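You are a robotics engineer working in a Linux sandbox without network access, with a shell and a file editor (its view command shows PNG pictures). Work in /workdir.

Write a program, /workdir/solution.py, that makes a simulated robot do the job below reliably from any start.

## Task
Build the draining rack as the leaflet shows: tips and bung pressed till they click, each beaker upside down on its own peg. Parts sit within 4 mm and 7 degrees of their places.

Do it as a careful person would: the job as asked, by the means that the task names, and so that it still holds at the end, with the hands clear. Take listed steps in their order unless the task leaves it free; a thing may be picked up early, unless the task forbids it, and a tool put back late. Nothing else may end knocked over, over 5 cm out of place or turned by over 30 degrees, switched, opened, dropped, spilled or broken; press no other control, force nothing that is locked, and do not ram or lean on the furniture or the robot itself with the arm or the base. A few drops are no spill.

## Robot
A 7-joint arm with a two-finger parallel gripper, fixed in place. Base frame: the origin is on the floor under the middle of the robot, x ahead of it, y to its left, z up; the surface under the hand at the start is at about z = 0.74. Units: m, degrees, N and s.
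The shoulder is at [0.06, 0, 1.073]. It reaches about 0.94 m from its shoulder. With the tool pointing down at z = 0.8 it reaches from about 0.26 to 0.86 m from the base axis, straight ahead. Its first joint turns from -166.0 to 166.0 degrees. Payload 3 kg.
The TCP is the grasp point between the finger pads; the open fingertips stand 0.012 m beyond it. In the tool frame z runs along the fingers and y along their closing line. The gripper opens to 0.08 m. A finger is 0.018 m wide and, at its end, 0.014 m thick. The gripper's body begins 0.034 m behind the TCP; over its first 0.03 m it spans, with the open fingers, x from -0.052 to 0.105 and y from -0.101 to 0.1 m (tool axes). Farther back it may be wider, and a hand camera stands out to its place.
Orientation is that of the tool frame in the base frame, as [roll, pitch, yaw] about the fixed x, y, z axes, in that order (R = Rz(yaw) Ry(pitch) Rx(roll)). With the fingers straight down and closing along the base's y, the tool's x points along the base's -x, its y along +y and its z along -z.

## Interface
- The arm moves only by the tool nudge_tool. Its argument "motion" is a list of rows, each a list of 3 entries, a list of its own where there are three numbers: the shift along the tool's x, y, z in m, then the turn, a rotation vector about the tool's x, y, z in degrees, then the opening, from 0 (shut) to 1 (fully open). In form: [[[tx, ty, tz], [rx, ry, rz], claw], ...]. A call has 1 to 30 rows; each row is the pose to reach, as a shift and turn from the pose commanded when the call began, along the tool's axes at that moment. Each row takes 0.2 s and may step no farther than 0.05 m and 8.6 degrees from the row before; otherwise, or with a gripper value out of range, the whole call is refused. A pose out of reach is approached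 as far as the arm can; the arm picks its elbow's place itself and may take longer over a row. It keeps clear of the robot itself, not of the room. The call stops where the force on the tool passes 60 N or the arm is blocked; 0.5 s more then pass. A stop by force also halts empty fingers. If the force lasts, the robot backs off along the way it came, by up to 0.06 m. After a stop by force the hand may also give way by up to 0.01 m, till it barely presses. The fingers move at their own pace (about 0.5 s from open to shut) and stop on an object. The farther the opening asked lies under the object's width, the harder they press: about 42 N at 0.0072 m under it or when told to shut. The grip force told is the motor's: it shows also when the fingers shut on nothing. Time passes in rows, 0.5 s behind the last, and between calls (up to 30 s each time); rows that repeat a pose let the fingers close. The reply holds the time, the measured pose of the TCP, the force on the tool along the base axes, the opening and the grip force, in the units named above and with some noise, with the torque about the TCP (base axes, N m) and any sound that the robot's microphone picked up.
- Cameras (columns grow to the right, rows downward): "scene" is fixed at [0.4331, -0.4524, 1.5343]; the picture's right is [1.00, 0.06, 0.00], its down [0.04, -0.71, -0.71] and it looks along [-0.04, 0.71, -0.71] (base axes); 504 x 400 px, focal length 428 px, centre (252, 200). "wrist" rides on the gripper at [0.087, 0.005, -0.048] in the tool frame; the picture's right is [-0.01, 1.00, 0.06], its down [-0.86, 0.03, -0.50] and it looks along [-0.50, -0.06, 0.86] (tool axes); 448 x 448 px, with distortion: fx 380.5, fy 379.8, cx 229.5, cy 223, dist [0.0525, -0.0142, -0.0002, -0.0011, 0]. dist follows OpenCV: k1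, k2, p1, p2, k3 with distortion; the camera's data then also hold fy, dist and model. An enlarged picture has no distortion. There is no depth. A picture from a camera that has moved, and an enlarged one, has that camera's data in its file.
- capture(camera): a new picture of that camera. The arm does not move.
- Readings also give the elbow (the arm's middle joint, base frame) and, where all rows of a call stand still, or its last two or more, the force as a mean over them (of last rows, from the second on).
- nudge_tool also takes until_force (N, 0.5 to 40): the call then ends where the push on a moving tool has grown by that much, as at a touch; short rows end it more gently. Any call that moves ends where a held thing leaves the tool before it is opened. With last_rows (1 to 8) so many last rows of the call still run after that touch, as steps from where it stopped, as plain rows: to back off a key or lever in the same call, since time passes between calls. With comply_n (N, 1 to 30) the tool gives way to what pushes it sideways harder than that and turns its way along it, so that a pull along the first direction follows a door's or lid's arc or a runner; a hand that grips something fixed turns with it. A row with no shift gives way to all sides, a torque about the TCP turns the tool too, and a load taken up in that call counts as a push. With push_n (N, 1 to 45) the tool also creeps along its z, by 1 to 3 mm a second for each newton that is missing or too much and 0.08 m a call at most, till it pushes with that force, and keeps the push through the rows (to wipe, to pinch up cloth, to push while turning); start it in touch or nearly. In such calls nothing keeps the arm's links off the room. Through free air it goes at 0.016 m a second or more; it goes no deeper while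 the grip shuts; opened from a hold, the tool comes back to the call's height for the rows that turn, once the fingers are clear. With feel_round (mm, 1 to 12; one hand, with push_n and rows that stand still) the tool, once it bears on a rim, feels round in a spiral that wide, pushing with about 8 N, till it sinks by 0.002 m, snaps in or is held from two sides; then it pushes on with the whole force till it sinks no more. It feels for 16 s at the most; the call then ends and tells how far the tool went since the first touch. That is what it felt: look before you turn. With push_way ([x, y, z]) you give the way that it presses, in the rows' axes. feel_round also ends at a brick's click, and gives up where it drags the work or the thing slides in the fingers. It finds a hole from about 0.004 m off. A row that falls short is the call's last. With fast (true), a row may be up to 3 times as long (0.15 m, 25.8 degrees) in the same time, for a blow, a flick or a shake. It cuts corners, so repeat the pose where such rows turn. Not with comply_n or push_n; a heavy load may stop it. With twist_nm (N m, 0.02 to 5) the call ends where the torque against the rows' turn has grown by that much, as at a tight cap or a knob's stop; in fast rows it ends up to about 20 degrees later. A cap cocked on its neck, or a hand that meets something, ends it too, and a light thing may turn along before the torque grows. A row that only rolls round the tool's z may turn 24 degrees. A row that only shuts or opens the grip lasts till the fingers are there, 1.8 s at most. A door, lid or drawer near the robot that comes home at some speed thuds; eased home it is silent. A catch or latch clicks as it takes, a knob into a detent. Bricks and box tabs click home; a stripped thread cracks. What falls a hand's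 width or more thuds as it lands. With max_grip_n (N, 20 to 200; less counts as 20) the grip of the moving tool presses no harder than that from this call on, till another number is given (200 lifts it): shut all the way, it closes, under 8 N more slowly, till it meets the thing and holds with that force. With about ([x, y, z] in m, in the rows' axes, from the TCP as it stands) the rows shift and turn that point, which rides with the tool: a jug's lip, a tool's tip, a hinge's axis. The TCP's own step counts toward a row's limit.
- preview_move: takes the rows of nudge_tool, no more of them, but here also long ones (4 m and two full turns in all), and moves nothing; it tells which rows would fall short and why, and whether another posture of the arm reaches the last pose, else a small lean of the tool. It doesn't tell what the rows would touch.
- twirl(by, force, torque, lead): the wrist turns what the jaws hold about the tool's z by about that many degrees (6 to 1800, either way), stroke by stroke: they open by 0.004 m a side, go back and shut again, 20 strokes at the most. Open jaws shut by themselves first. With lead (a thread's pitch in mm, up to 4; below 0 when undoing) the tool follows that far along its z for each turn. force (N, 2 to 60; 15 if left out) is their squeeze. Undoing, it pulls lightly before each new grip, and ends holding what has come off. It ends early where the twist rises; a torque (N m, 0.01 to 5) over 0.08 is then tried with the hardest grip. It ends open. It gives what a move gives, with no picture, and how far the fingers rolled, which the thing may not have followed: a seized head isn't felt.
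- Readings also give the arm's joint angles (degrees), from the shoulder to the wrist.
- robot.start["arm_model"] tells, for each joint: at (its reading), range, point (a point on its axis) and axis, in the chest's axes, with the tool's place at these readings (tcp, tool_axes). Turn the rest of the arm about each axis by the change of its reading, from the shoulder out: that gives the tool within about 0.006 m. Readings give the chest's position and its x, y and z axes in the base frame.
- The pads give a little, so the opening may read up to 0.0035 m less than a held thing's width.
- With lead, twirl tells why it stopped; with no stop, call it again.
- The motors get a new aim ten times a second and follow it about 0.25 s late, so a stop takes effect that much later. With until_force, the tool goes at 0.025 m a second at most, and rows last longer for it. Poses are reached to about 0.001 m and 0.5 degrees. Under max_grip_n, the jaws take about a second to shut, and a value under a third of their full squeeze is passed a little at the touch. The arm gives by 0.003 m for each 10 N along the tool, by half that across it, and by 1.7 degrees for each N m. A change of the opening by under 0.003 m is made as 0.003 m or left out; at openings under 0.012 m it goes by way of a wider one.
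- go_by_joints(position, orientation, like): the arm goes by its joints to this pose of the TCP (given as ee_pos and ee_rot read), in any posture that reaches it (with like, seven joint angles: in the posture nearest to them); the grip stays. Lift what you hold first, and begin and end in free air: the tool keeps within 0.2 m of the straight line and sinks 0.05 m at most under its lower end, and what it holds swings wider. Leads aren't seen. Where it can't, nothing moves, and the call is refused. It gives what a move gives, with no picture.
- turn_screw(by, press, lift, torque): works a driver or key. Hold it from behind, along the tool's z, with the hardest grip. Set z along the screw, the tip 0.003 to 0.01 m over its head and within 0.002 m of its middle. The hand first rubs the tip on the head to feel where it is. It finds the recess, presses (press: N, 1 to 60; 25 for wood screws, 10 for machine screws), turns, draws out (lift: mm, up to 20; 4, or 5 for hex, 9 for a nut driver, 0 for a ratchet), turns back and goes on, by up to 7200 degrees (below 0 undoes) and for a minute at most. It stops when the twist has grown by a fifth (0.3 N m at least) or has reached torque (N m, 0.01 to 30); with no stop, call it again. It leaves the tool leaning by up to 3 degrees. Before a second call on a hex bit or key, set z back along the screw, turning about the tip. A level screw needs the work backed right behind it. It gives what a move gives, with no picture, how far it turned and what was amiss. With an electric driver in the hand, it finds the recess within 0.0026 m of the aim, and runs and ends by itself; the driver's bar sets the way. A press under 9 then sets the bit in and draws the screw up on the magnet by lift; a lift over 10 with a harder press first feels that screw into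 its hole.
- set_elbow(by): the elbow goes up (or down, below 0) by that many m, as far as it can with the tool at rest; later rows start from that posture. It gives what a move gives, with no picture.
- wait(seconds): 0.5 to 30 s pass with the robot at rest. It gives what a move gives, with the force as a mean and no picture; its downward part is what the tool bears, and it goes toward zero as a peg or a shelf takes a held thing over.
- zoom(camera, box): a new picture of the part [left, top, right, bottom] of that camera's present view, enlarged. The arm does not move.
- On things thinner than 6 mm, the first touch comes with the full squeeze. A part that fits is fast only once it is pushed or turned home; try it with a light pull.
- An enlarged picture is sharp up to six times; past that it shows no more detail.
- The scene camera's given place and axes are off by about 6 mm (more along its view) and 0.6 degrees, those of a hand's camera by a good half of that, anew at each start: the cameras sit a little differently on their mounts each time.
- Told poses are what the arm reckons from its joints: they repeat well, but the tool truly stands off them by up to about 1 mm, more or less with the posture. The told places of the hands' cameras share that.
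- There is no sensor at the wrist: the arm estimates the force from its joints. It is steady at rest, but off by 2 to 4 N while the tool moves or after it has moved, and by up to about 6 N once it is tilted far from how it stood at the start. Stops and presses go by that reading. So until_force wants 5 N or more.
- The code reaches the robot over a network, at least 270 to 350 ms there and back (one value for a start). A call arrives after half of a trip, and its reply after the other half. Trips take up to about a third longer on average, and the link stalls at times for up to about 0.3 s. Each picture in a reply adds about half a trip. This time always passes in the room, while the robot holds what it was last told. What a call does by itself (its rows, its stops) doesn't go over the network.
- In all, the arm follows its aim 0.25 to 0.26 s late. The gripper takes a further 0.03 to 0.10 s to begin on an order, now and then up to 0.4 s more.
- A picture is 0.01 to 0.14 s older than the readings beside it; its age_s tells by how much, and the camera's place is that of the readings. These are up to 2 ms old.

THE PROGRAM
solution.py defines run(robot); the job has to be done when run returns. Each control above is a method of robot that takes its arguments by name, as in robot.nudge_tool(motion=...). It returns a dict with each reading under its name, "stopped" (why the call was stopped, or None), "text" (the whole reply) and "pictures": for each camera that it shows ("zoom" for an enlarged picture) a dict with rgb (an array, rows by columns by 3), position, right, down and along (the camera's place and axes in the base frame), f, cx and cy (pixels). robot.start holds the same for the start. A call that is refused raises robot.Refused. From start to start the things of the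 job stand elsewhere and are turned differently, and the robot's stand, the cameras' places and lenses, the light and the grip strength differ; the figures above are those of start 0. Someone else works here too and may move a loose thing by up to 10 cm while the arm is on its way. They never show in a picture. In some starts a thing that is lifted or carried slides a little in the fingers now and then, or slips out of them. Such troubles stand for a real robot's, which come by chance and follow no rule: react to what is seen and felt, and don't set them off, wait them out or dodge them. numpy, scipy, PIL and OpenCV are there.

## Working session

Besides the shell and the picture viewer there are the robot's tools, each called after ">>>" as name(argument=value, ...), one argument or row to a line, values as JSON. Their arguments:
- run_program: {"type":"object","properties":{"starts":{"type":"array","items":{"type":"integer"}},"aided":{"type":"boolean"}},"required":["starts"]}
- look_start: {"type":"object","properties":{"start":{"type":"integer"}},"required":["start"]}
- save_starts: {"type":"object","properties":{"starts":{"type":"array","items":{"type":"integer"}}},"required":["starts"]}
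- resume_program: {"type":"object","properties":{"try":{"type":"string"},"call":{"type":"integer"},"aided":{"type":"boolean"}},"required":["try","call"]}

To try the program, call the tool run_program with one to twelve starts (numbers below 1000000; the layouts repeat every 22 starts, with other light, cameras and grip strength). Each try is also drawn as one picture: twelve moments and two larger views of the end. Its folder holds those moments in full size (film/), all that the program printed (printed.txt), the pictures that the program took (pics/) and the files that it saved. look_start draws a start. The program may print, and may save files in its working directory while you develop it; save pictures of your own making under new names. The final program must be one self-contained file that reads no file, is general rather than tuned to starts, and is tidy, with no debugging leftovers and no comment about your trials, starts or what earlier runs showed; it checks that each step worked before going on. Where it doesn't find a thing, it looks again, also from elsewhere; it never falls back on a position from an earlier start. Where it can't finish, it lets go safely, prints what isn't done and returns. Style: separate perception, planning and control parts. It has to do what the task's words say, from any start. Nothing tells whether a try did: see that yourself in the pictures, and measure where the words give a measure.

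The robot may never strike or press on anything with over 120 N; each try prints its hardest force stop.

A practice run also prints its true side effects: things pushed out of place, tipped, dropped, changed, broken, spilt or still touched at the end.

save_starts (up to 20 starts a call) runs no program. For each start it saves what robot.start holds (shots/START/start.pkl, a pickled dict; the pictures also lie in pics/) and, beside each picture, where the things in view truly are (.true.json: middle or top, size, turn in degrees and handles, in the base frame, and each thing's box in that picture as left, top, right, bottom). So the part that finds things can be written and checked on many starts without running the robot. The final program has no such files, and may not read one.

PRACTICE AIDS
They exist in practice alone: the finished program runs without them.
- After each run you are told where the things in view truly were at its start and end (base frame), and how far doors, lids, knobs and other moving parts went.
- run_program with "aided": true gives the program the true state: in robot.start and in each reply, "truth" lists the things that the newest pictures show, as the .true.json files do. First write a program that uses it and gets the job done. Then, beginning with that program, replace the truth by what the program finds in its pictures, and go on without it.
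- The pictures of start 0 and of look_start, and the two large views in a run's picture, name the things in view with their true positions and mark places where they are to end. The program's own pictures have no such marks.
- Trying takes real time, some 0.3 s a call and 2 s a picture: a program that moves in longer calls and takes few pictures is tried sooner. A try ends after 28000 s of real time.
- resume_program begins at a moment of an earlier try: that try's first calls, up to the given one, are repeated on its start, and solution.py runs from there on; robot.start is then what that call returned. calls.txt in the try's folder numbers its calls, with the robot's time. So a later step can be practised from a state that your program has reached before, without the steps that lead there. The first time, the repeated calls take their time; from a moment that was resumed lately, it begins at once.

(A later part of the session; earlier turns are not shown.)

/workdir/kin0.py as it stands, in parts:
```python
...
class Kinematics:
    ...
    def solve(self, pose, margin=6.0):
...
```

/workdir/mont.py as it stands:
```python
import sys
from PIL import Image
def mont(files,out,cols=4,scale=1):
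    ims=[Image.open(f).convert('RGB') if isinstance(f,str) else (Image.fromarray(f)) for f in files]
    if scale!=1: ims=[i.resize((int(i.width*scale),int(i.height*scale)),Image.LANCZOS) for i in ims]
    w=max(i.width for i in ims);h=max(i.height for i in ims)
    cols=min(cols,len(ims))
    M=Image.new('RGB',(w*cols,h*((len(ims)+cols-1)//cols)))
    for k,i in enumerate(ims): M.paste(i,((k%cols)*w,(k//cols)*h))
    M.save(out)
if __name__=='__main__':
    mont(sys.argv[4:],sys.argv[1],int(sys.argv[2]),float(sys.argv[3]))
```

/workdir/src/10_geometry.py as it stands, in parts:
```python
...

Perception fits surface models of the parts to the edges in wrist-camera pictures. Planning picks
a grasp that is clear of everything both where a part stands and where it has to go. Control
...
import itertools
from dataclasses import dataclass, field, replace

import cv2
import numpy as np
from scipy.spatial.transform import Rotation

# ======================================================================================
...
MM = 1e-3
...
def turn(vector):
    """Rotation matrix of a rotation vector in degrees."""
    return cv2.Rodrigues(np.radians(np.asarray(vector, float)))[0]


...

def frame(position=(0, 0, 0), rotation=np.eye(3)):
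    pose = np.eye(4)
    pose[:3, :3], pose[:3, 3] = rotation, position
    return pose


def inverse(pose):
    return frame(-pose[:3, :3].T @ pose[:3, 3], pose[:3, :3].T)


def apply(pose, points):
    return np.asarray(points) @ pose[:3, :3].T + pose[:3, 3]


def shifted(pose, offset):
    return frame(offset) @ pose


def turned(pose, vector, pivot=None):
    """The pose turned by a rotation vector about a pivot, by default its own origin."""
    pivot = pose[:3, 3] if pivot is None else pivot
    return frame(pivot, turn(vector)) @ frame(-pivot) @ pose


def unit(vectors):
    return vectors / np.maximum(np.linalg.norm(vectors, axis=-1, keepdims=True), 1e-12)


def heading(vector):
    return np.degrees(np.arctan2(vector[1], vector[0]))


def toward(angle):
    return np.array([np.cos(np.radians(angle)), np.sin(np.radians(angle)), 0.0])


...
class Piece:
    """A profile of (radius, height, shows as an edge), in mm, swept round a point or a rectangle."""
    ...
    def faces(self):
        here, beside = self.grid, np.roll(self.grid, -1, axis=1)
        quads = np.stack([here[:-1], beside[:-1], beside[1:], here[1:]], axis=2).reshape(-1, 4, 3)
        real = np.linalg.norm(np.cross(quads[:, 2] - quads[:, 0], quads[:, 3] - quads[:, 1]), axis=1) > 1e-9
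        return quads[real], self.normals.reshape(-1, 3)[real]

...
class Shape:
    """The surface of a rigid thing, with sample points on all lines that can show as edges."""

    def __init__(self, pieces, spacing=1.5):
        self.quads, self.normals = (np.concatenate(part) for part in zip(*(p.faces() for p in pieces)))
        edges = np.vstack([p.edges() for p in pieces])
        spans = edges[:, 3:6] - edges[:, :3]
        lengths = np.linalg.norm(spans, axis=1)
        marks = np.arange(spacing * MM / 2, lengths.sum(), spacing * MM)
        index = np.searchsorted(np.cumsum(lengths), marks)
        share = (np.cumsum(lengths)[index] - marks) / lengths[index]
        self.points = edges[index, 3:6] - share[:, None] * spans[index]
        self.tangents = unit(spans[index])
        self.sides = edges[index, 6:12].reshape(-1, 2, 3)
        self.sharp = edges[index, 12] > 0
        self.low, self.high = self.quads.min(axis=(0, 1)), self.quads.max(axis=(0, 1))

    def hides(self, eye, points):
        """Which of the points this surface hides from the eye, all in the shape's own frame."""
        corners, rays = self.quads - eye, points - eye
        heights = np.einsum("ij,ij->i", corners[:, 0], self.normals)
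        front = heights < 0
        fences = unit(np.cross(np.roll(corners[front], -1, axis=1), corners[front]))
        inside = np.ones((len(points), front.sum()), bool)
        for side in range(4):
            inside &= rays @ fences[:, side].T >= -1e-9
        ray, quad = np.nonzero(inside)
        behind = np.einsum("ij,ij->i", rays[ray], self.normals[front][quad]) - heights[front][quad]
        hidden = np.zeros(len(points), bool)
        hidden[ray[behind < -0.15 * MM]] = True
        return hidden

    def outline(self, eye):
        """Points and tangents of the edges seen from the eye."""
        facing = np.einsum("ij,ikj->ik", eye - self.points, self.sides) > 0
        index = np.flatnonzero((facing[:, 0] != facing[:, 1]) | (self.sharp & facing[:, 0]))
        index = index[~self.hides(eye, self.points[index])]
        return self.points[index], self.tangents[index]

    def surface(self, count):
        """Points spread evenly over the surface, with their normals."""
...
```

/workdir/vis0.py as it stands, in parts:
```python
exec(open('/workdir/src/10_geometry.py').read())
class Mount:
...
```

View /workdir/pics/a.png

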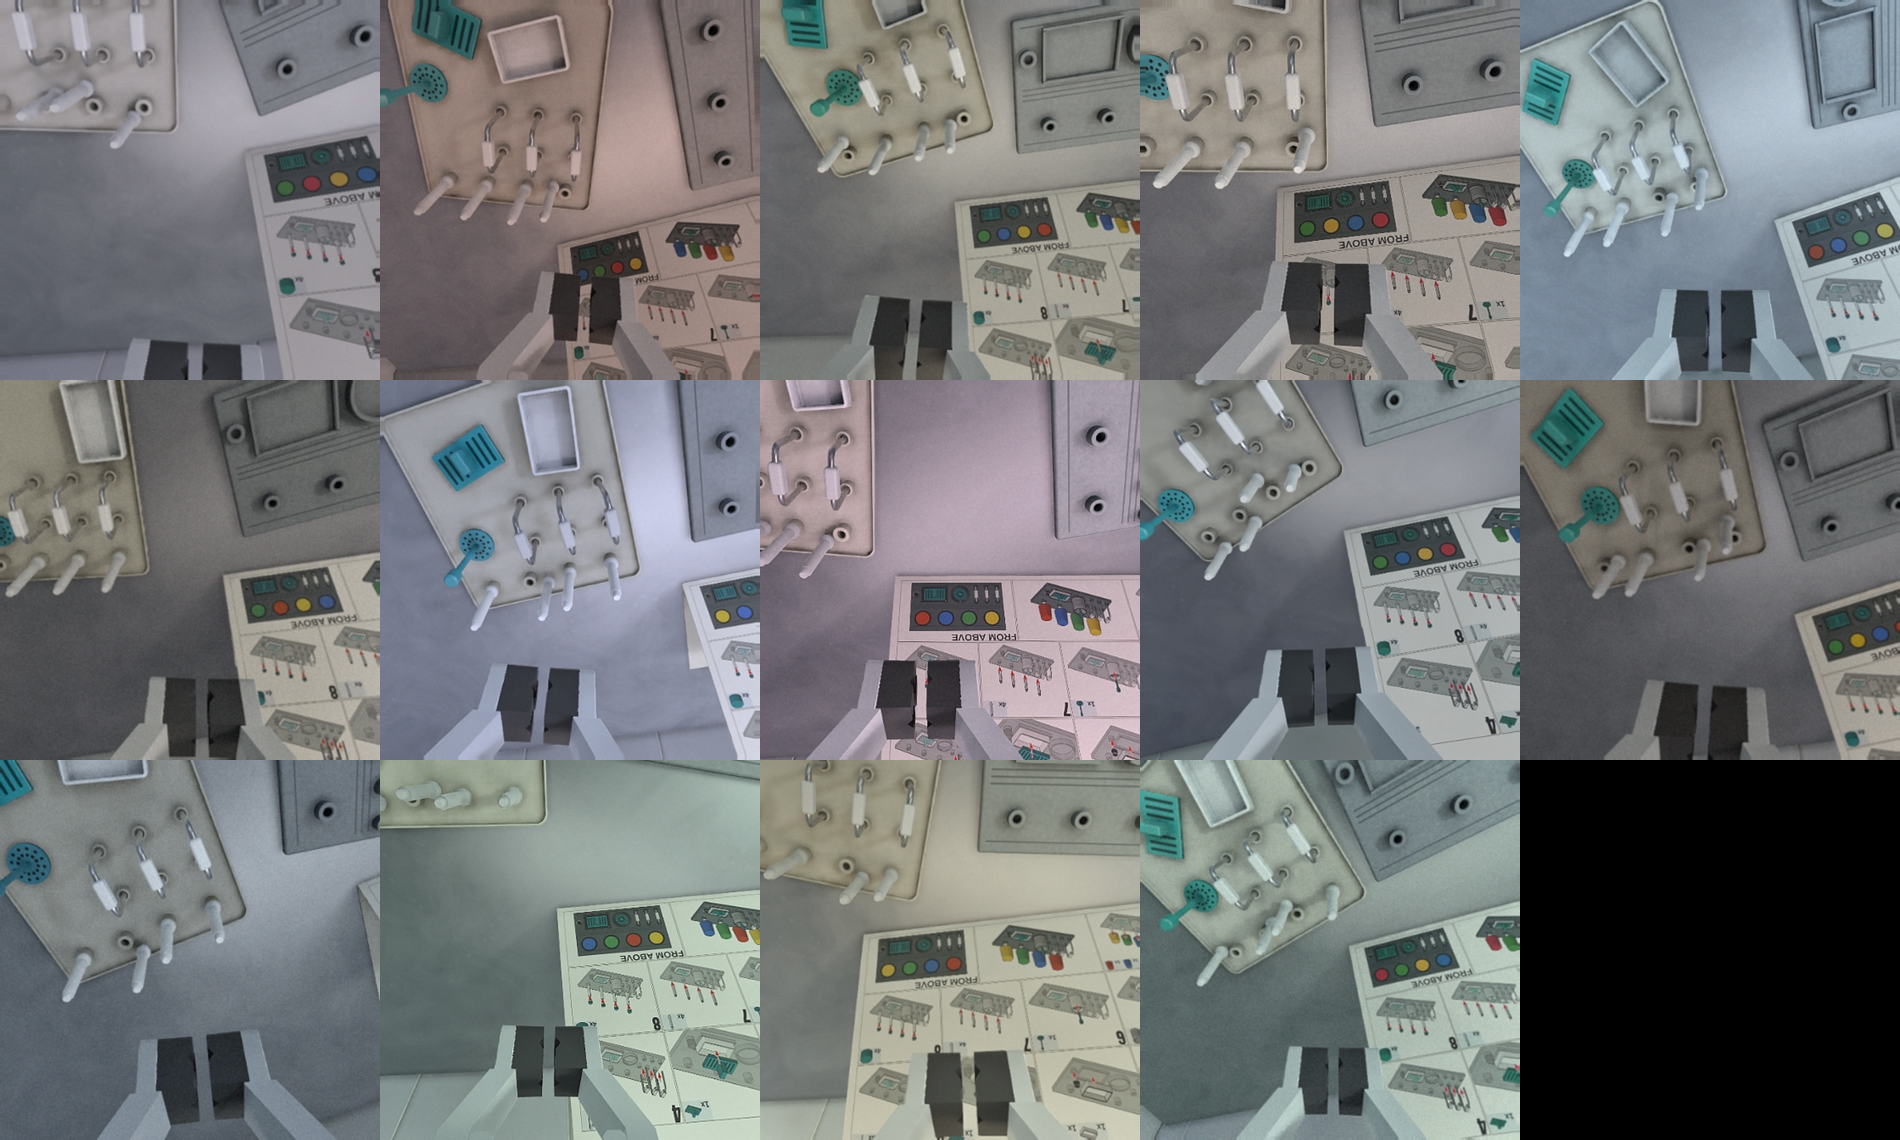

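```bash
cd /workdir && cat > /tmp/v3.py <<'E'
import pickle,sys
sys.path.insert(0,'/workdir')
from mont import mont
L=pickle.load(open('runs/004_start4/log.pkl','rb'))['log']
print([e['tag'] for e in L])
import collections
c=collections.Counter();ims=[]
for e in L:
    if 'pic' in e and 'dist' not in e['pic'] and 'base' not in e['tag']:
        c[e['tag']]+=1
        if c[e['tag']] in (2,3): ims.append(e['pic']['rgb'])
mont(ims,'/workdir/pics/a.png',6,0.7)
E
python3 /tmp/v3.py
python3 - <<'E'
import json,glob,numpy as np
for s in range(20):
    T=json.load(open(glob.glob(f'/workdir/shots/{s}/pics/*scene*.true.json')[0]))['things']
    H=[t for t in T if 'hoop' in t['name']]
    c=np.array([h['centre'] for h in H]);d=sorted(np.linalg.norm(c[i]-c[j])*1000 for i in range(len(c)) for j in range(i))
    print(s,[h['tilt'] for h in H],np.round(d[:2]),round([t for t in T if 'rack' in t['name']][0]['size'][0]/.32*50,1))
E
```

```text
['base', 'basez', 'basez', 'basez', 'basez', 'basez', 'basez', 'base', 'basez', 'basez', 'basez', 'basez', 'basez', 'basez', 'base', 'basez', 'basez', 'basez', 'basez', 'basez', 'basez', 'base', 'basez', 'basez', 'basez', 'basez', 'basez', 'basez', 'base', 'basez', 'basez', 'basez', 'basez', 'basez', 'basez', 'base', 'basez', 'basez', 'basez', 'basez', 'basez', 'basez', 'base', 'basez', 'basez', 'basez', 'basez', 'basez', 'basez', 'sponge dish', 'dish grate', 'plate hoop', 'pot insert', 'cup peg', 'sponge dish', 'dish grate', 'plate hoop', 'pot insert', 'cup peg', 'sponge dish', 'dish grate', 'plate hoop', 'pot insert', 'cup peg', 'chopstick pot', 'blue beaker', 'tips', 'chopstick pot', 'blue beaker', 'tips', 'chopstick pot', 'blue beaker', 'tips', 'fingers', 'fingersz', 'fingers', 'fingersz', 'fingers', 'fingersz', 'fingers', 'fingersz']
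0 [5, 5, 5] [49. 50.] 49.8
1 [5, 5, 5] [48. 48.] 48.1
2 [5, 5, 5] [49. 50.] 49.8
3 [5, 5, 5] [46. 47.] 46.9
4 [5, 5, 5] [51. 52.] 51.6
5 [5, 5, 5] [50. 50.] 49.8
6 [4, 4, 4] [48. 48.] 48.0
7 [5, 5, 5] [47. 48.] 47.8
8 [9, 9, 9] [47. 48.] 47.2
9 [5, 5, 5] [51. 52.] 51.6
10 [4, 4, 5] [51. 52.] 51.6
11 [5, 5, 5] [47. 47.] 46.9
12 [4, 4, 4] [49. 49.] 48.8
13 [4, 4, 4] [52. 52.] 51.6
14 [5, 5, 5] [51. 52.] 51.6
15 [4, 4, 4] [51. 52.] 51.6
16 [4, 5, 5] [51. 51.] 50.9
17 [5, 5, 5] [50. 50.] 50.3
18 [4, 5, 5] [47. 48.] 48.0
19 [5, 5, 5] [48. 48.] 47.8
```

View /workdir/pics/a.png

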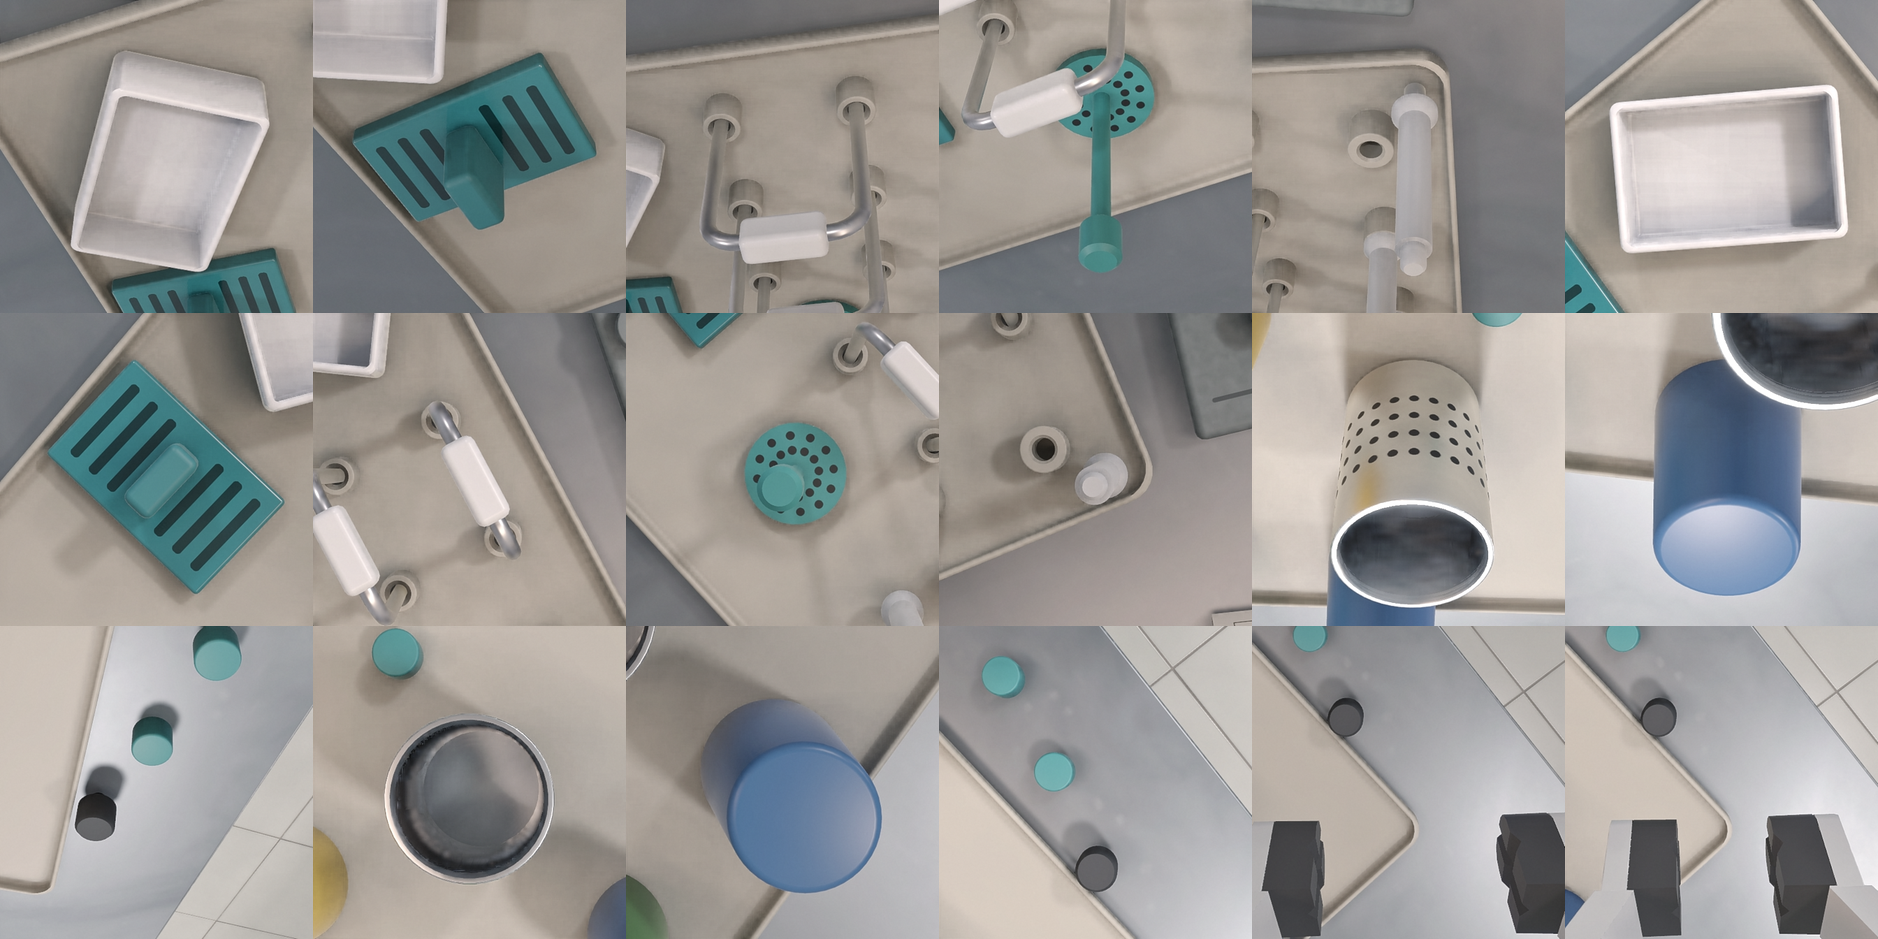

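```bash
cd /workdir && python3 - <<'E'
s=open('src/10_geometry.py').read()
s=s.replace('''from dataclasses import dataclass, field, replace
''','''from dataclasses import dataclass, replace
from functools import cached_property
''').replace('''from scipy.spatial.transform import Rotation
''','''from scipy.optimize import least_squares, linear_sum_assignment
from scipy.spatial import Delaunay, cKDTree
from scipy.spatial.transform import Rotation
''')
s=s.replace('''    def __init__(self, pieces, spacing=1.5):
        self.quads, self.normals = (np.concatenate(part) for part in zip(*(p.faces() for p in pieces)))
''','''    def __init__(self, pieces, scale=1.0, spacing=1.5):
        quads, self.normals = (np.concatenate(part) for part in zip(*(p.faces() for p in pieces)))
        self.quads = scale * quads
''').replace("self.points = edges[index, 3:6] - share[:, None] * spans[index]","self.points = scale * (edges[index, 3:6] - share[:, None] * spans[index])")
s=s.replace('''self.quads.max(axis=(0, 1))
''','''self.quads.max(axis=(0, 1))
        self.middle, self.radius = (self.low + self.high) / 2, np.linalg.norm(self.high - self.low) / 2
        self.corners = np.unique(self.quads.reshape(-1, 3).round(6), axis=0)
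''')
open('src/10_geometry.py','w').write(s)
E
cat > src/20_parts.py <<'E'
# ======================================================================================
# The parts, in mm at nominal size, with z up from each part's foot
# ======================================================================================

PEG_SOCKETS = [(x, 46) for x in (-117, -39, 39, 117)]
HOOP_SOCKETS = [(x, y) for x in (-142, -105, -68) for y in (-16, -72)]
LEAFLET_DISCS = np.array([(x, 62, 0) for x in (81.7, 111.3, 140.9, 170.3)]) * MM
LEAFLET_SLOPE, LEAFLET_FOOT = 60, 5 * MM


def rounded(radius, height, fillet, sharp=0):
    """Profile of a rounded upper corner and the flat top inside it."""
    return [(radius, height - fillet, 0), (radius - 0.29 * fillet, height - 0.29 * fillet, sharp),
            (radius - fillet + 0.01, height, 0), (0, height, 0)]


def socket(at, outer, top, bore, chamfer, **form):
    profile = [(outer, 16, 0), (outer, top, 1), (bore + chamfer, top, 0), (bore, top - chamfer, 1), (bore, 16, 0)]
    return Piece(profile, at=(*at, 0), **form)


def stripe(radius, core, at, facets=1):
    return Piece([(radius, 0, 1), (0, 0, 0)], core, at, facets=facets)


def wire(path, radius):
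    """Round rods from corner to corner of a path in the y-z plane."""
    return [Piece([(radius, 0, 0), (radius, np.hypot(y1 - y0, z1 - z0), 0)], at=(0, y0, z0), facets=4,
                  rotation=turn(-X * heading((z1 - z0, y1 - y0))))
            for (y0, z0), (y1, z1) in zip(path, path[1:])]


RACK = [
    Piece([(3, 0, 0), *rounded(3, 16, 3)], core=(157, 87), facets=2),
    *(socket(at, 9.83, 31.8, 4.86, 0.8) for at in PEG_SOCKETS),
    *(socket(at, 7.86, 29.9, 3.54, 1.7) for at in HOOP_SOCKETS),
    socket((-12, -44), 33.3, 29.9, 28.75, 1.8, facets=10),
    socket((78, -44), 4.1, 24, 0.1, 1.5, core=(42.7, 28.7), facets=1),
    socket((143, -44), 10.35, 24.7, 5.33, 0.8),
    *(stripe(0.94, (149.5, 0), (0, y, 16.35)) for y in (-80.15, -4.5, 2.7, 9.9, 74.8))]
LEAFLET = [stripe(0.1, (210, 148.5), (0, 148.5, 0)), stripe(0.1, (60.7, 34.2), (126.2, 44.8, 0))]


@dataclass(frozen=True, eq=False)
class Kind:
    """A kind of part: how it looks, how it is held and where it goes on the rack."""
    name: str
    tint: str
    pieces: list
    seats: list
    grip_width: float
    grip_heights: tuple
    round: bool = True
    scale: float = 1.0

    @cached_property
    def shape(self):
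        return Shape(self.pieces, self.scale)

    @property
    def mm(self):
        return self.scale * MM


PARTS = [
    Kind("dish", "pale", [
        Piece([(0, 0, 0), (1.5, 0, 0), (3, 1.8, 0), (3, 24.1, 1), (0.4, 24.1, 1), (0.4, 3, 0), (0, 3, 0)],
              core=(38.9, 24.9), facets=2)],
         seats=[(78, -44, 16)], grip_width=55.8, grip_heights=(23,), round=False),
    Kind("bung", "dark", [
        Piece([(0, 0, 0), (3.6, 0, 0), (5.1, 1.5, 0), (5.1, 6.3, 0), (8.9, 6.3, 0), (10.44, 7.8, 0),
               (10.44, 22.2, 0), (9.07, 23.65, 1), (0, 23.65, 0)])],
         seats=[(143, -44, 18.4)], grip_width=20.9, grip_heights=(21,)),
    Kind("grate", "teal", [
        Piece([(0, 0, 0), (0.01, 0, 0), (1, 1, 0), *rounded(1, 7.7, 1, 1)], core=(22.3, 36.6), facets=1),
        Piece([(2.5, 7.7, 0), *rounded(2.5, 36, 2.5)], core=(10, 3.3), facets=2),
        *(stripe(1.88, (15.4, 0), (0, side * (11.67 + 9 * k), 8.35), 2) for side in (1, -1) for k in range(3))],
         seats=[(78, -44, 19)], grip_width=11.6, grip_heights=(29,), round=False),
    Kind("hoop", "grey", [
        Piece([(0, 78.9, 0), (0.01, 78.9, 0), (1.8, 79.6, 0), (2.5, 81.4, 0), *rounded(2.5, 91.9, 2.5)],
              core=(12.5, 3.5), facets=2),
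        *wire([(-28, 0), (-28, 75), (-26.3, 80.6), (-22.6, 83.9), (-18, 85), (18, 85), (22.6, 83.9), (26.3, 80.6),
               (28, 75), (28, 0)], 2.95)],
         seats=[(x, -44, 16) for x in (-68, -105, -142)], grip_width=12, grip_heights=(86,), round=False),
    Kind("pot", "grey", [
        Piece([(0, 0, 0), (26, 0, 0), (27.8, 1.8, 0), (27.8, 79.7, 1), (25.9, 79.7, 1), (25.9, 3, 0), (0, 3, 0)],
              facets=10)],
         seats=[(-12, -44, 16)], grip_width=55.6, grip_heights=(72,)),
    Kind("insert", "teal", [
        Piece([(0, 0, 0), (22, 0, 0), (23.8, 2, 0), (23.8, 7.1, 1), (3.8, 7.1, 0), (3.8, 84.8, 0), (5.85, 84.8, 0),
               (7.85, 86.8, 0), (7.85, 101.2, 0), (5.9, 103.2, 0), (0, 103.2, 0)], facets=8)],
         seats=[(-12, -44, 19)], grip_width=15.7, grip_heights=(96,)),
    Kind("peg", "pale", [
        Piece([(0, 0, 0), (3, 0, 0), (4.5, 1.5, 0), (4.5, 15.3, 0), (9.47, 15.3, 0), (9.47, 18.7, 0), (6.6, 21, 0),
               (6.6, 90.3, 1), (4.55, 90.3, 0), (4.55, 97.7, 0), (3.4, 99.2, 1), (0, 99.2, 0)])],
         seats=[(*at, 16.5) for at in PEG_SOCKETS], grip_width=13.2, grip_heights=(83,)),
    Kind("tip", "teal", [
        Piece([(0, 9, 0), (4.9, 9, 0), (4.9, 0, 1), (10.05, 0, 1), *rounded(10.05, 13.6, 1, 1)])],
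         seats=[(*at, 106.8) for at in PEG_SOCKETS], grip_width=20.1, grip_heights=(15,)),
    Kind("beaker", "vivid", [
        Piece([(0, 65.5, 0), (21.7, 65.5, 0), (25.8, 0, 1), (27.75, 0, 1), *rounded(23.7, 67.7, 2, 1)], facets=10)],
         seats=[(*at, 55) for at in PEG_SOCKETS], grip_width=50, grip_heights=(58,))]
E
sed -i 's/a path in the y-z plane/a path in the x-z plane/; s/np.hypot(y1 - y0, z1 - z0), 0)\], at=(0, y0, z0)/np.hypot(x1 - x0, z1 - z0), 0)], at=(x0, 0, z0)/; s/turn(-X \* heading((z1 - z0, y1 - y0)))/turn(Y * heading((z1 - z0, x1 - x0)))/; s/for (y0, z0), (y1, z1) in/for (x0, z0), (x1, z1) in/' src/20_parts.py
cat > src/30_vision.py <<'E'
# ======================================================================================
# Perception: pictures and model fitting
# ======================================================================================

DIRECTIONS = 8


@dataclass(eq=False)
class Thing:
    shape: Shape
    pose: np.ndarray
    kind: Kind = None
    quality: float = 0.0

    @property
    def middle(self):
        return apply(self.pose, self.shape.middle)


def tool_pose(reading):
    return frame(reading["ee_pos"], Rotation.from_euler("xyz", reading["ee_rot"], degrees=True).as_matrix())


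def camera_pose(picture):
    axes = np.array([picture["right"], picture["down"], picture["along"]]).T
    return frame(picture["position"], Rotation.from_matrix(axes).as_matrix())


def tones(rgb):
    """Log brightness and two colour differences, which don't depend on the exposure."""
    mix = np.float32([(1 / 3, 1 / 3, 1 / 3), (0.707, -0.707, 0), (0.408, 0.408, -0.816)])
    return np.log(np.float32(rgb) + 8) @ mix.T


class Camera:
    """What has been learnt about the wrist camera: the error of its mount and its colour cast."""

    def __init__(self, start):
        self.told = inverse(tool_pose(start)) @ camera_pose(start["pictures"]["wrist"])
        self.error = np.eye(4)
        self.cast = np.zeros(2)

    @property
    def in_tool(self):
        return self.told @ self.error


class View:
    """One undistorted picture of the wrist camera."""

    def __init__(self, picture, camera, opening):
        self.rgb, self.camera, self.opening = np.asarray(picture["rgb"]), camera, opening
        self.f, self.centre = picture["f"], np.array([picture["cx"], picture["cy"]]) - 0.5
        self.told, self.size = camera_pose(picture), np.array(self.rgb.shape[1::-1])
        if "dist" in picture:
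            lens, ideal = (np.array([(self.f, 0, self.centre[0]), (0, fy, self.centre[1]), (0, 0, 1)])
                           for fy in (picture["fy"], self.f))
            maps = cv2.initUndistortRectifyMap(lens, np.float64(picture["dist"]), None, ideal, self.size, cv2.CV_32FC1)
            self.rgb = cv2.remap(self.rgb, *maps, cv2.INTER_CUBIC, borderMode=cv2.BORDER_REPLICATE)

    @property
    def pose(self):
        return self.told @ self.camera.error

    def pixels(self, local):
        return self.centre + self.f * local[..., :2] / np.maximum(local[..., 2:], 1e-3)

    def project(self, points):
        return self.pixels(apply(inverse(self.pose), points))

    def sample(self, layer, pixels):
        columns, rows = np.moveaxis(np.clip(np.rint(pixels), 0, self.size - 1).astype(int), -1, 0)
        return layer[rows, columns]

    @cached_property
    def clear(self):
        """Which pixels are away from the border and not covered by the fingers."""
        mask = np.zeros(self.rgb.shape[:2], np.uint8)
        mask[6:-6, 6:-6] = 1
        for side, (low, high) in itertools.product((1, -1), [((-10.5, -1, -14), (10.5, 16, 13.5)),
                                                             ((-12, 5, -14), (12, 20, -6)),
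                                                             ((-13, 6, -34), (13, 28, -14))]):
            corners = (np.array(list(itertools.product(*zip(low, high)))) * MM + Y * self.opening / 2) * (1, side, 1)
            pixels = self.pixels(apply(inverse(self.camera.in_tool), corners))
            cv2.fillConvexPoly(mask, cv2.convexHull(np.int32(pixels)), 0)
        return mask > 0

    def shows(self, pixels):
        return self.sample(self.clear, pixels)

    def colours(self):
        """Tones with the picture's own brightness and the camera's cast taken out."""
        colours = tones(cv2.GaussianBlur(self.rgb, (0, 0), 1.0))
        return colours - np.float32([np.median(colours[::4, ::4, 0]), *self.camera.cast])

    @cached_property
    def tints(self):
        light, red, yellow = cv2.split(self.colours())
        strength, hue = cv2.cartToPolar(red, yellow, angleInDegrees=True)
        return {"pale": (strength < 0.12) & (light > -0.3), "grey": strength < 0.17,
                "dark": (strength < 0.17) & (light < -0.3), "vivid": strength > 0.11,
                "teal": (strength > 0.14) & (hue > 175) & (hue < 232)}

    @cached_property
    def slopes(self):
        """Gradients of brightness and colour along both picture axes, in 1/64 of the picture's grain."""
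        logs = np.log(np.float32(self.rgb) + 40)
        red, green, blue = cv2.split(cv2.GaussianBlur(logs, (0, 0), 1.2))
        layers = cv2.merge([cv2.GaussianBlur(logs.mean(axis=2), (0, 0), 0.9),
                            1.5 * (red - green), 1.5 * (blue - (red + green) / 2)])
        slopes = [cv2.Scharr(layers, cv2.CV_32F, *order, scale=1 / 32) for order in ((1, 0), (0, 1))]
        grain = max(np.median(np.linalg.norm(slopes[0][::3, ::3], axis=2)), 0.002)
        return [np.int16(slope * (64 / grain)) for slope in slopes]

    def edge_peaks(self, pixels, normals, reach):
        """Along each normal: where edges cross it, how distinct they are (0 to 1) and how strong."""
        offsets = np.arange(-np.ceil(reach) - 1, np.ceil(reach) + 2)
        spots = np.float32(pixels[:, None] + offsets[:, None] * normals[:, None])
        right, down = (cv2.remap(slope, spots, None, cv2.INTER_LINEAR) / np.float32(64) for slope in self.slopes)
        nx, ny = np.float32(normals.T[:, :, None, None])
        across = ((right * nx + down * ny) ** 2).sum(axis=2)
        aligned = (across / ((right ** 2 + down ** 2).sum(axis=2) + 1e-9))[:, 1:-1]
        strength = np.sqrt(across)
        before, here, after = strength[:, :-2], strength[:, 1:-1], strength[:, 2:]
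        peak = (here > before) & (here >= after)
        places = offsets[1:-1] + peak * 0.5 * (before - after) / np.minimum(before - 2 * here + after, -1e-6)
        return places, peak * here ** 3 / (here ** 3 + 2.5 ** 3) * aligned ** 3, here

    def edge_maps(self, tint=None):
        """One layer for each direction, high near edges of that direction that border on the tint."""
        right, down = (np.float32(slope) / 64 for slope in self.slopes)
        xx, xy, yy = (np.einsum("ijk,ijk->ij", a, b) for a, b in ((right, right), (right, down), (down, down)))
        block = np.ones((3, 3), np.uint8)
        allowed = self.clear * (cv2.dilate(np.uint8(self.tints[tint]), block, iterations=2) if tint else np.uint8(1))
        layers = []
        for c, s, _ in np.float32([toward(180 * k / DIRECTIONS) for k in range(DIRECTIONS)]):
            across = c * c * xx + 2 * c * s * xy + s * s * yy
            distinct = across / (across + 4 ** 2) * (across / (xx + yy + 1e-6)) ** 2 * allowed
            layers.append(cv2.blur(cv2.dilate(distinct, block), (3, 3)) - 0.7 * cv2.blur(distinct, (25, 25)))
        return np.int8(100 * np.stack(layers))


def hidden_by(things, eye, points):
    """Which of the points are hidden from the eye behind one of the things."""
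    hidden = np.zeros(len(points), bool)
    rays = unit(points - eye)
    for thing in things:
        to_middle = thing.middle - eye
        near = ~hidden & (to_middle @ to_middle - (rays @ to_middle) ** 2 < thing.shape.radius ** 2)
        if near.any():
            to_thing = inverse(thing.pose)
            hidden[near] = thing.shape.hides(apply(to_thing, eye), apply(to_thing, points[near]))
    return hidden


def outline(shape, view, to_camera, others=()):
    """The shape's visible edge points, with their pixels, edge normals and pixels per mm."""
    points, tangents = shape.outline(np.linalg.inv(to_camera)[:3, 3])
    local = apply(to_camera, points)
    pixels = view.pixels(local)
    normals = unit(view.pixels(apply(to_camera, points + 1e-4 * tangents)) - pixels)[:, ::-1] * (1, -1)
    seen = view.shows(pixels)
    seen[seen] = ~hidden_by(others, view.pose[:3, 3], apply(view.pose, local[seen]))
    return points[seen], pixels[seen], normals[seen], view.f * MM / local[seen, 2]


def fit(shape, views, to_camera, spread, reaches, others=(), start=None):
    """Pulls a shape's outline onto the edges in the views, looking less far (mm) in each round.

    to_camera(x, view) places the shape for the parameters x, which are expected within spread of
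    zero. Returns them, the share of the outline that lies on edges, and the number of its points.
    """
    spread = np.float64(spread)
    x = np.zeros(len(spread)) if start is None else start
    for reach in reaches:
        tracks = []
        for view in views:
            points, pixels, normals, scale = outline(shape, view, to_camera(x, view), others)
            if len(points) >= 5:
                moved = [view.pixels(apply(to_camera(x + step, view), points)) for step in np.diag(spread * 1e-3)]
                slopes = ((np.array(moved) - pixels) * normals).sum(axis=2).T * 1e3
                tracks.append((slopes, scale, *view.edge_peaks(pixels, normals, max(reach * scale.max(), 3))))
        if not tracks:
            return x, 0.0, 0
        move = np.zeros(len(x))
        for blur in reach * np.array([0.5, 0.5, 0.4, 0.3, 0.25, 0.2]):
            matrix, vector, found = np.eye(len(x)), -x / spread, []
            for slopes, scale, places, distinct, strength in tracks:
                width = np.maximum(blur * scale, 0.8)
                near = distinct * np.exp(-0.5 * ((places - (slopes @ move)[:, None]) / width[:, None]) ** 2)
                pull = near * np.sqrt(strength)
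                aims = (pull * places).sum(axis=1) / (pull.sum(axis=1) + 1e-12)
                found.append(near.max(axis=1))
                weights = found[-1] / (found[-1] + 0.3) / (2 * width) ** 2
                matrix = matrix + slopes.T @ (weights[:, None] * slopes)
                vector = vector + slopes.T @ (weights * aims)
            move = np.linalg.solve(matrix, vector)
        x = x + move * spread
    found = np.concatenate(found)
    return x, found.mean(), len(found)


def views_of(thing, views):
    """Those views in whose field the thing may lie."""
    def in_field(view):
        local = apply(inverse(view.pose), thing.middle)
        margin = view.f * thing.shape.radius / max(local[2], 0.02)
        return np.all(np.abs(view.pixels(local) - view.size / 2) < view.size / 2 + margin)
    return [view for view in views if in_field(view)]


def refined(thing, views, others=(), spread=(4, 4, 3, 1, 1, 4), reaches=(5, 2.5, 1.2)):
    """The thing at the nearby pose that fits the views best; spread is in mm and degrees."""
    def pose(x):
        return shifted(turned(thing.pose, x[3:], thing.middle), x[:3] * MM)
    x, quality, count = fit(thing.shape, views_of(thing, views), lambda x, view: inverse(view.pose) @ pose(x),
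                            spread, reaches, [other for other in others if other is not thing])
    return replace(thing, pose=pose(x), quality=quality * count / (count + 8))


def surface_pixels(thing, view, others=()):
    """Pixels at which the view shows the thing's surface."""
    eye = view.pose[:3, 3]
    points, normals = thing.shape.surface(300)
    points = apply(thing.pose, points)
    points = points[np.einsum("ij,ij->i", unit(eye - points), normals @ thing.pose[:3, :3].T) > 0.3]
    pixels = view.project(points[~hidden_by([thing, *others], eye, points)])
    return pixels[view.shows(pixels)]


def tinted_share(thing, views, others=()):
    hits = [view.sample(view.tints[thing.kind.tint], surface_pixels(thing, view, others))
            for view in views_of(thing, views)]
    return sum(map(np.sum, hits)) / max(sum(map(len, hits)), 1)


def candidates(kind, views, spots, rests, count, tile=0.08):
    """Tries each rest pose on each spot; returns the poses whose outlines meet the most edges."""
    maps = [view.edge_maps(kind.tint) for view in views]
    busy, seen = np.zeros((2, len(spots)))
    for view, layers in zip(views, maps):
        pixels = view.project(spots + np.mean([apply(rest, kind.shape.middle) for rest in rests], axis=0))
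        window = int(2 * kind.shape.radius * view.f / (view.pose[2, 3] - spots[0, 2])) + 1
        edges = cv2.boxFilter(np.float32(layers.max(axis=0) > 45), -1, (window, window), normalize=False)
        busy += view.shows(pixels) & (view.sample(edges, pixels) > 2 * window)
        seen += view.shows(pixels)
    spots = spots[busy > 0.6 * seen]
    _, tiles = np.unique(spots[:, :2] // tile, axis=0, return_inverse=True)
    best, choice = np.zeros(len(spots)), np.zeros(len(spots), int)
    for members in (np.flatnonzero(tiles == k) for k in np.unique(tiles)):
        centre = spots[members].mean(axis=0)
        column = np.concatenate([spots[members[::7]], spots[members[::7]] + kind.shape.high * Z])
        shares = np.array([view.shows(view.project(column)).mean() for view in views])
        chosen = [k for k in np.argsort(-shares)[:4] if shares[k] > 0.2]
        for number, rest in enumerate(rests):
            total, weight = np.zeros((2, len(members)))
            for view, layers in ((views[k], maps[k]) for k in chosen):
                to_camera = inverse(view.pose) @ shifted(rest, centre)
                points, tangents = kind.shape.outline(inverse(to_camera)[:3, 3], 48)
                local = apply(to_camera, points)
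                along = view.pixels(apply(to_camera, points + 1e-4 * tangents)) - view.pixels(local)
                layer = np.rint((heading(along.T) + 90) * DIRECTIONS / 180).astype(int) % DIRECTIONS
                lens = np.array([(view.f, 0, view.centre[0] + 0.5), (0, view.f, view.centre[1] + 0.5), Z])
                offsets = lens @ ((spots[members] - centre) @ view.pose[:3, :3]).T
                u, v, depth = np.float32(lens @ local.T)[:, :, None] + np.float32(offsets)[:, None]
                columns, rows = (np.int32(np.clip(a / depth, 0, n - 1)) for a, n in zip((u, v), view.size.tolist()))
                shown = view.clear[rows, columns]
                total += (layers[layer[:, None], rows, columns] * shown).mean(axis=0) / 100
                weight += shown.mean(axis=0)
            score = total / (weight + 0.5)
            better = score > best[members]
            best[members[better]], choice[members[better]] = score[better], number
    poses = []
    while len(poses) < count and best.max(initial=0) > 0.15:
        k = best.argmax()
        poses.append(shifted(rests[choice[k]], spots[k]))
        best[np.linalg.norm(spots - spots[k], axis=1) < 10 * MM] = 0
    return poses


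def spot_rack(view, level):
    """The rack's pose and scale from the pattern of its dark holes, with the holes that were seen."""
    light = tones(view.rgb)[:, :, 0]
    sigma = 2.8 * MM * view.f / ((level - view.pose[2, 3]) / view.pose[2, 2])
    depth = cv2.GaussianBlur(light, (0, 0), 1.8 * sigma) - cv2.GaussianBlur(light, (0, 0), 0.8 * sigma)
    pixels = np.argwhere((depth == cv2.dilate(depth, np.ones((9, 9)))) & (depth > 0.06) & view.clear)[:, ::-1]
    pixels = pixels[np.argsort(-view.sample(depth, pixels))[:90]]
    rays = np.c_[(pixels - view.centre) / view.f, np.ones(len(pixels))] @ view.pose[:3, :3].T
    blobs = (view.pose[:3, 3] + rays * ((level + 30 * MM - view.pose[2, 3]) / rays[:, 2:])) @ (1, 1j, 0)
    holes = np.array([(*at, 31) for at in PEG_SOCKETS] + [(*at, 28.2) for at in HOOP_SOCKETS]) * MM
    pattern = holes @ (1, 1j, 0)
    best, result = 0, None
    for a, b in ((0, 3), (5, 2), (4, 3), (9, 1)):
        similarities = (blobs[None] - blobs[:, None]) / (pattern[b] - pattern[a])
        for i, j in np.argwhere(np.abs(np.abs(similarities) - 1) < 0.15):
            misses = np.abs((blobs[i] + similarities[i, j] * (pattern - pattern[a]))[:, None] - blobs)
            met = misses.min(axis=1) < 4 * MM
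            score = (1 - misses.min(axis=1)[met] / (8 * MM)).sum()
            if met.sum() >= 8 and score > best:
                origin = blobs[i] - similarities[i, j] * pattern[a]
                pose = frame((origin.real, origin.imag, level), turn(Z * np.angle(similarities[i, j], deg=True)))
                best, result = score, (pose, holes[met], pixels[misses.argmin(axis=1)[met]])
    return result


def calibrate(camera, views, level):
    """Finds the rack's pose, the size of the kit and the camera's mounting error together."""
    sightings = [(view, *found) for view in views if (found := spot_rack(view, level))]
    if len(sightings) < 2:
        return None

    def rack_pose(x):
        return sightings[0][1] @ frame(x[:3] * MM, turn(Z * x[3]))

    def error(x):
        return frame(x[5:8] * MM, turn(x[8:]))

    def to_camera(x, view):
        return inverse(view.told @ error(x)) @ rack_pose(x) @ np.diag([1 + x[4]] * 3 + [1])

    def misses(x):
        return np.concatenate([x / spread] + [(view.pixels(apply(to_camera(x, view), holes)) - pixels).ravel()
                                              for view, _, holes, pixels in sightings])
    spread = np.array([20, 20, 20, 3, 0.06, 4, 4, 4, 0.4, 0.4, 0.4])
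    x = least_squares(misses, np.zeros(11), loss="soft_l1", x_scale=spread).x
    x, quality, _ = fit(Shape(RACK, spacing=2.5), views, to_camera, spread, (4, 2.5, 1.5, 1.2), start=x)
    camera.error = error(x)
    return Thing(Shape(RACK, 1 + x[4], 2.5), rack_pose(x), quality=quality), 1 + x[4]
E
python3 - <<'E'
s=open('/workdir/src/10_geometry.py').read()
s=s.replace('''    def outline(self, eye):
        """Points and tangents of the edges seen from the eye."""
        facing = np.einsum("ij,ikj->ik", eye - self.points, self.sides) > 0
        index = np.flatnonzero((facing[:, 0] != facing[:, 1]) | (self.sharp & facing[:, 0]))
''','''    def outline(self, eye, most=None):
        """Points and tangents of the edges seen from the eye."""
        left, right = self.sides @ eye > self.side_heights
        index = np.flatnonzero((left != right) | (self.sharp & left))
        if most and len(index) > most:
            index = index[np.arange(most) * len(index) // most]
''').replace('''        self.sides = edges[index, 6:12].reshape(-1, 2, 3)
''','''        self.sides = np.stack([edges[index, 6:9], edges[index, 9:12]])
        self.side_heights = (self.sides * self.points).sum(axis=2)
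''')
open('/workdir/src/10_geometry.py','w').write(s)
E
cat > lib.py <<'E'
import glob,pickle,time,sys,json,os
os.environ.setdefault('OPENBLAS_NUM_THREADS','1')
for _f in sorted(glob.glob('/workdir/src/[1-8]*.py')): exec(compile(open(_f).read(),_f,'exec'))
from mont import mont
np.set_printoptions(precision=2,suppress=True,linewidth=170)
def draw(view,things,k=2,others=()):
    im=cv2.resize(view.rgb,None,fx=k,fy=k,interpolation=cv2.INTER_CUBIC)
    for t in things:
        _,px,_,_=outline(t.shape,view,inverse(view.pose)@t.pose,[o for o in others if o is not t])
        for u,v in (px+.5)*k-.5: cv2.circle(im,(int(round(u)),int(round(v))),1 if k>1.5 else 0,(255,0,0),-1)
    return im
E
cat > t_cal.py <<'E'
from lib import *
old=pickle.load(open('cals.pkl','rb'));out={}
for d in sorted(glob.glob('runs/00[67]*')):
    D=pickle.load(open(d+'/log.pkl','rb'));cam=Camera(D['start']);G=lambda *t:[View(e['pic'],cam,e['w']) for e in D['log'] if e['tag'] in t]
    t=time.time()
    print(d[5:],[len(f[1]) if (f:=spot_rack(v,.74)) else 0 for v in G('find','cal')],''.join(str(len(f[1])%10) if (f:=spot_rack(v,.74)) else '.' for v in G('sur')),end=' ')
    rack,s=calibrate(cam,G('cal','calz'),.74)
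    print((rack.pose-old[d][1])[:3,3]*1000,'%.4f %.4f q%.2f %.1fs'%(s,np.linalg.norm(old[d][1][:3,0]),rack.quality,time.time()-t))
    out[d]=(cam.error,rack.pose,s)
pickle.dump(out,open('cals2.pkl','wb'))
E
python3 t_cal.py
```

```text
006_start0 [0, 0, 10, 10, 0, 9, 9, 10, 0] ...09.......... [ -1.54  -2.18 -10.45] 0.9966 0.9965 q0.48 2.9s
006_start13 [0, 8, 8, 0, 8, 8, 10, 9, 10] ..9.0.....99... [ 0.01  0.   -0.01] 1.0346 1.0344 q0.65 3.0s
007_start1 [0, 0, 10, 10, 8, 10, 10, 10, 8] ...08....809... [  0.46  -3.93 -10.91] 1.0314 0.9593 q0.35 2.9s
007_start10 [0, 0, 10, 10, 0, 9, 0, 10, 0] ..........8.... [ -1.43  -2.78 -11.06] 1.0348 1.0303 q0.51 2.8s
007_start11 [0, 0, 10, 10, 9, 10, 9, 8, 8] ..090......... [ 0.    0.   -0.01] 0.9367 0.9366 q0.75 2.5s
007_start12 [0, 10, 10, 10, 0, 10, 8, 10, 0] ...88....809... [-0.    0.01 -0.  ] 0.9739 0.9740 q0.70 2.8s
007_start14 [0, 10, 10, 8, 9, 10, 10, 10, 8] ..9.8.....88... [ -2.81  -2.03 -13.22] 1.0344 1.0327 q0.50 2.8s
007_start2 [0, 0, 0, 0, 9, 8, 8, 10, 0] ....8.....88... [ -5.64  -3.61 -15.14] 1.1409 0.9965 q0.34 2.7s
007_start3 [10, 8, 0, 10, 0, 0, 10, 0] ..809.......... [-0.    0.01 -0.  ] 0.9356 0.9357 q0.78 2.4s
007_start5 [0, 10, 9, 10, 8, 9, 0, 10, 0] ...88.....0.... [-0. -0. -0.] 0.9951 0.9952 q0.72 2.8s
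007_start6 [0, 10, 9, 0, 8, 8, 9, 0] ....9......8... [-0.01 -0.    0.02] 0.9599 0.9600 q0.74 2.4s
007_start7 [0, 10, 8, 10, 8, 0, 10, 0] ..809.......... [-0.    0.   -0.01] 0.9546 0.9547 q0.83 2.2s
007_start8 [0, 10, 8, 10, 8, 10, 0, 10, 0] ....8....809... [0.   0.   0.05] 0.9434 0.9436 q0.73 2.7s
007_start9 [0, 10, 10, 10, 0, 0, 10, 0] ..809.......... [ 0.   -0.   -0.03] 1.0303 1.0303 q0.75 2.4s
```

```bash
cd /workdir && cat > /tmp/t.py <<'E'
import sys;sys.path.insert(0,'/workdir')
from lib import *
old=pickle.load(open('cals.pkl','rb'));ims=[]
for d in sorted(glob.glob('runs/00[67]*')):
    D=pickle.load(open(d+'/log.pkl','rb'));cam=Camera(D['start']);G=lambda *t:[View(e['pic'],cam,e['w']) for e in D['log'] if e['tag'] in t]
    o=[]
    for v in G('find','cal','calz'):
        cam.error=np.eye(4);f=spot_rack(v,.74);cam.error=old[d][0]
        if f:
            e=np.linalg.norm(v.project(apply(old[d][1],f[1]))-f[2],axis=1);o.append('%d:%.0f/%.0f'%(len(e),np.median(e),e.max()))
            if np.median(e)>4 and len(ims)<8:
                im=v.rgb.copy()
                for p in f[2]: cv2.circle(im,tuple(map(int,p)),3,(255,0,0),-1)
                ims.append(im)
        else: o.append('-')
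    print(d[5:],*o)
mont(ims,'pics/a.png',4,1)
E
python3 /tmp/t.py
```

```text
006_start0 - - 10:1/1 10:1/1 - - - 9:18/21 - 9:1/4 - 10:1/2 - - -
006_start13 - 8:9/10 8:1/1 - - 8:2/3 - 8:10/19 8:1/3 10:1/4 - 9:1/4 - 10:1/4 -
007_start1 - - 10:1/1 10:1/1 8:2/3 8:2/3 - 10:15/16 - 10:13/24 9:26/40 10:1/1 - 8:113/126 -
007_start10 - - 10:1/1 10:1/2 - - - 9:19/20 - - - 10:1/3 - - -
007_start11 - - 10:1/1 10:1/1 - 9:2/3 - 10:2/4 - 9:1/1 - 8:13/18 - 8:1/2 -
007_start12 - 10:10/12 10:1/1 10:0/1 - - - 10:2/2 - 8:16/25 - 10:1/1 - - -
007_start14 - 10:0/1 10:1/2 8:1/2 - 9:20/22 - 10:11/27 9:23/43 10:1/4 - 10:1/4 - 8:1/3 -
007_start2 - - - - - 9:20/23 - 8:12/24 - 8:19/28 - 10:2/5 - - -
007_start3 10:1/1 8:2/3 - 10:0/1 9:1/2 - - - - 10:1/2 - - -
007_start5 - 10:1/1 9:1/2 10:1/1 - 8:2/7 - 9:16/18 - - - 10:1/1 - - -
007_start6 - 10:1/1 9:1/2 - - 8:19/23 - 8:1/2 - 9:1/4 - - -
007_start7 - 10:1/1 8:1/2 10:0/1 9:1/2 8:2/3 - - - 10:1/2 - - -
007_start8 - 10:1/1 8:8/9 10:1/1 8:1/3 8:1/3 - 10:1/2 - - - 10:1/2 - - -
007_start9 - 10:10/12 10:1/1 10:0/2 9:1/3 - - - - 10:1/2 - - -
```

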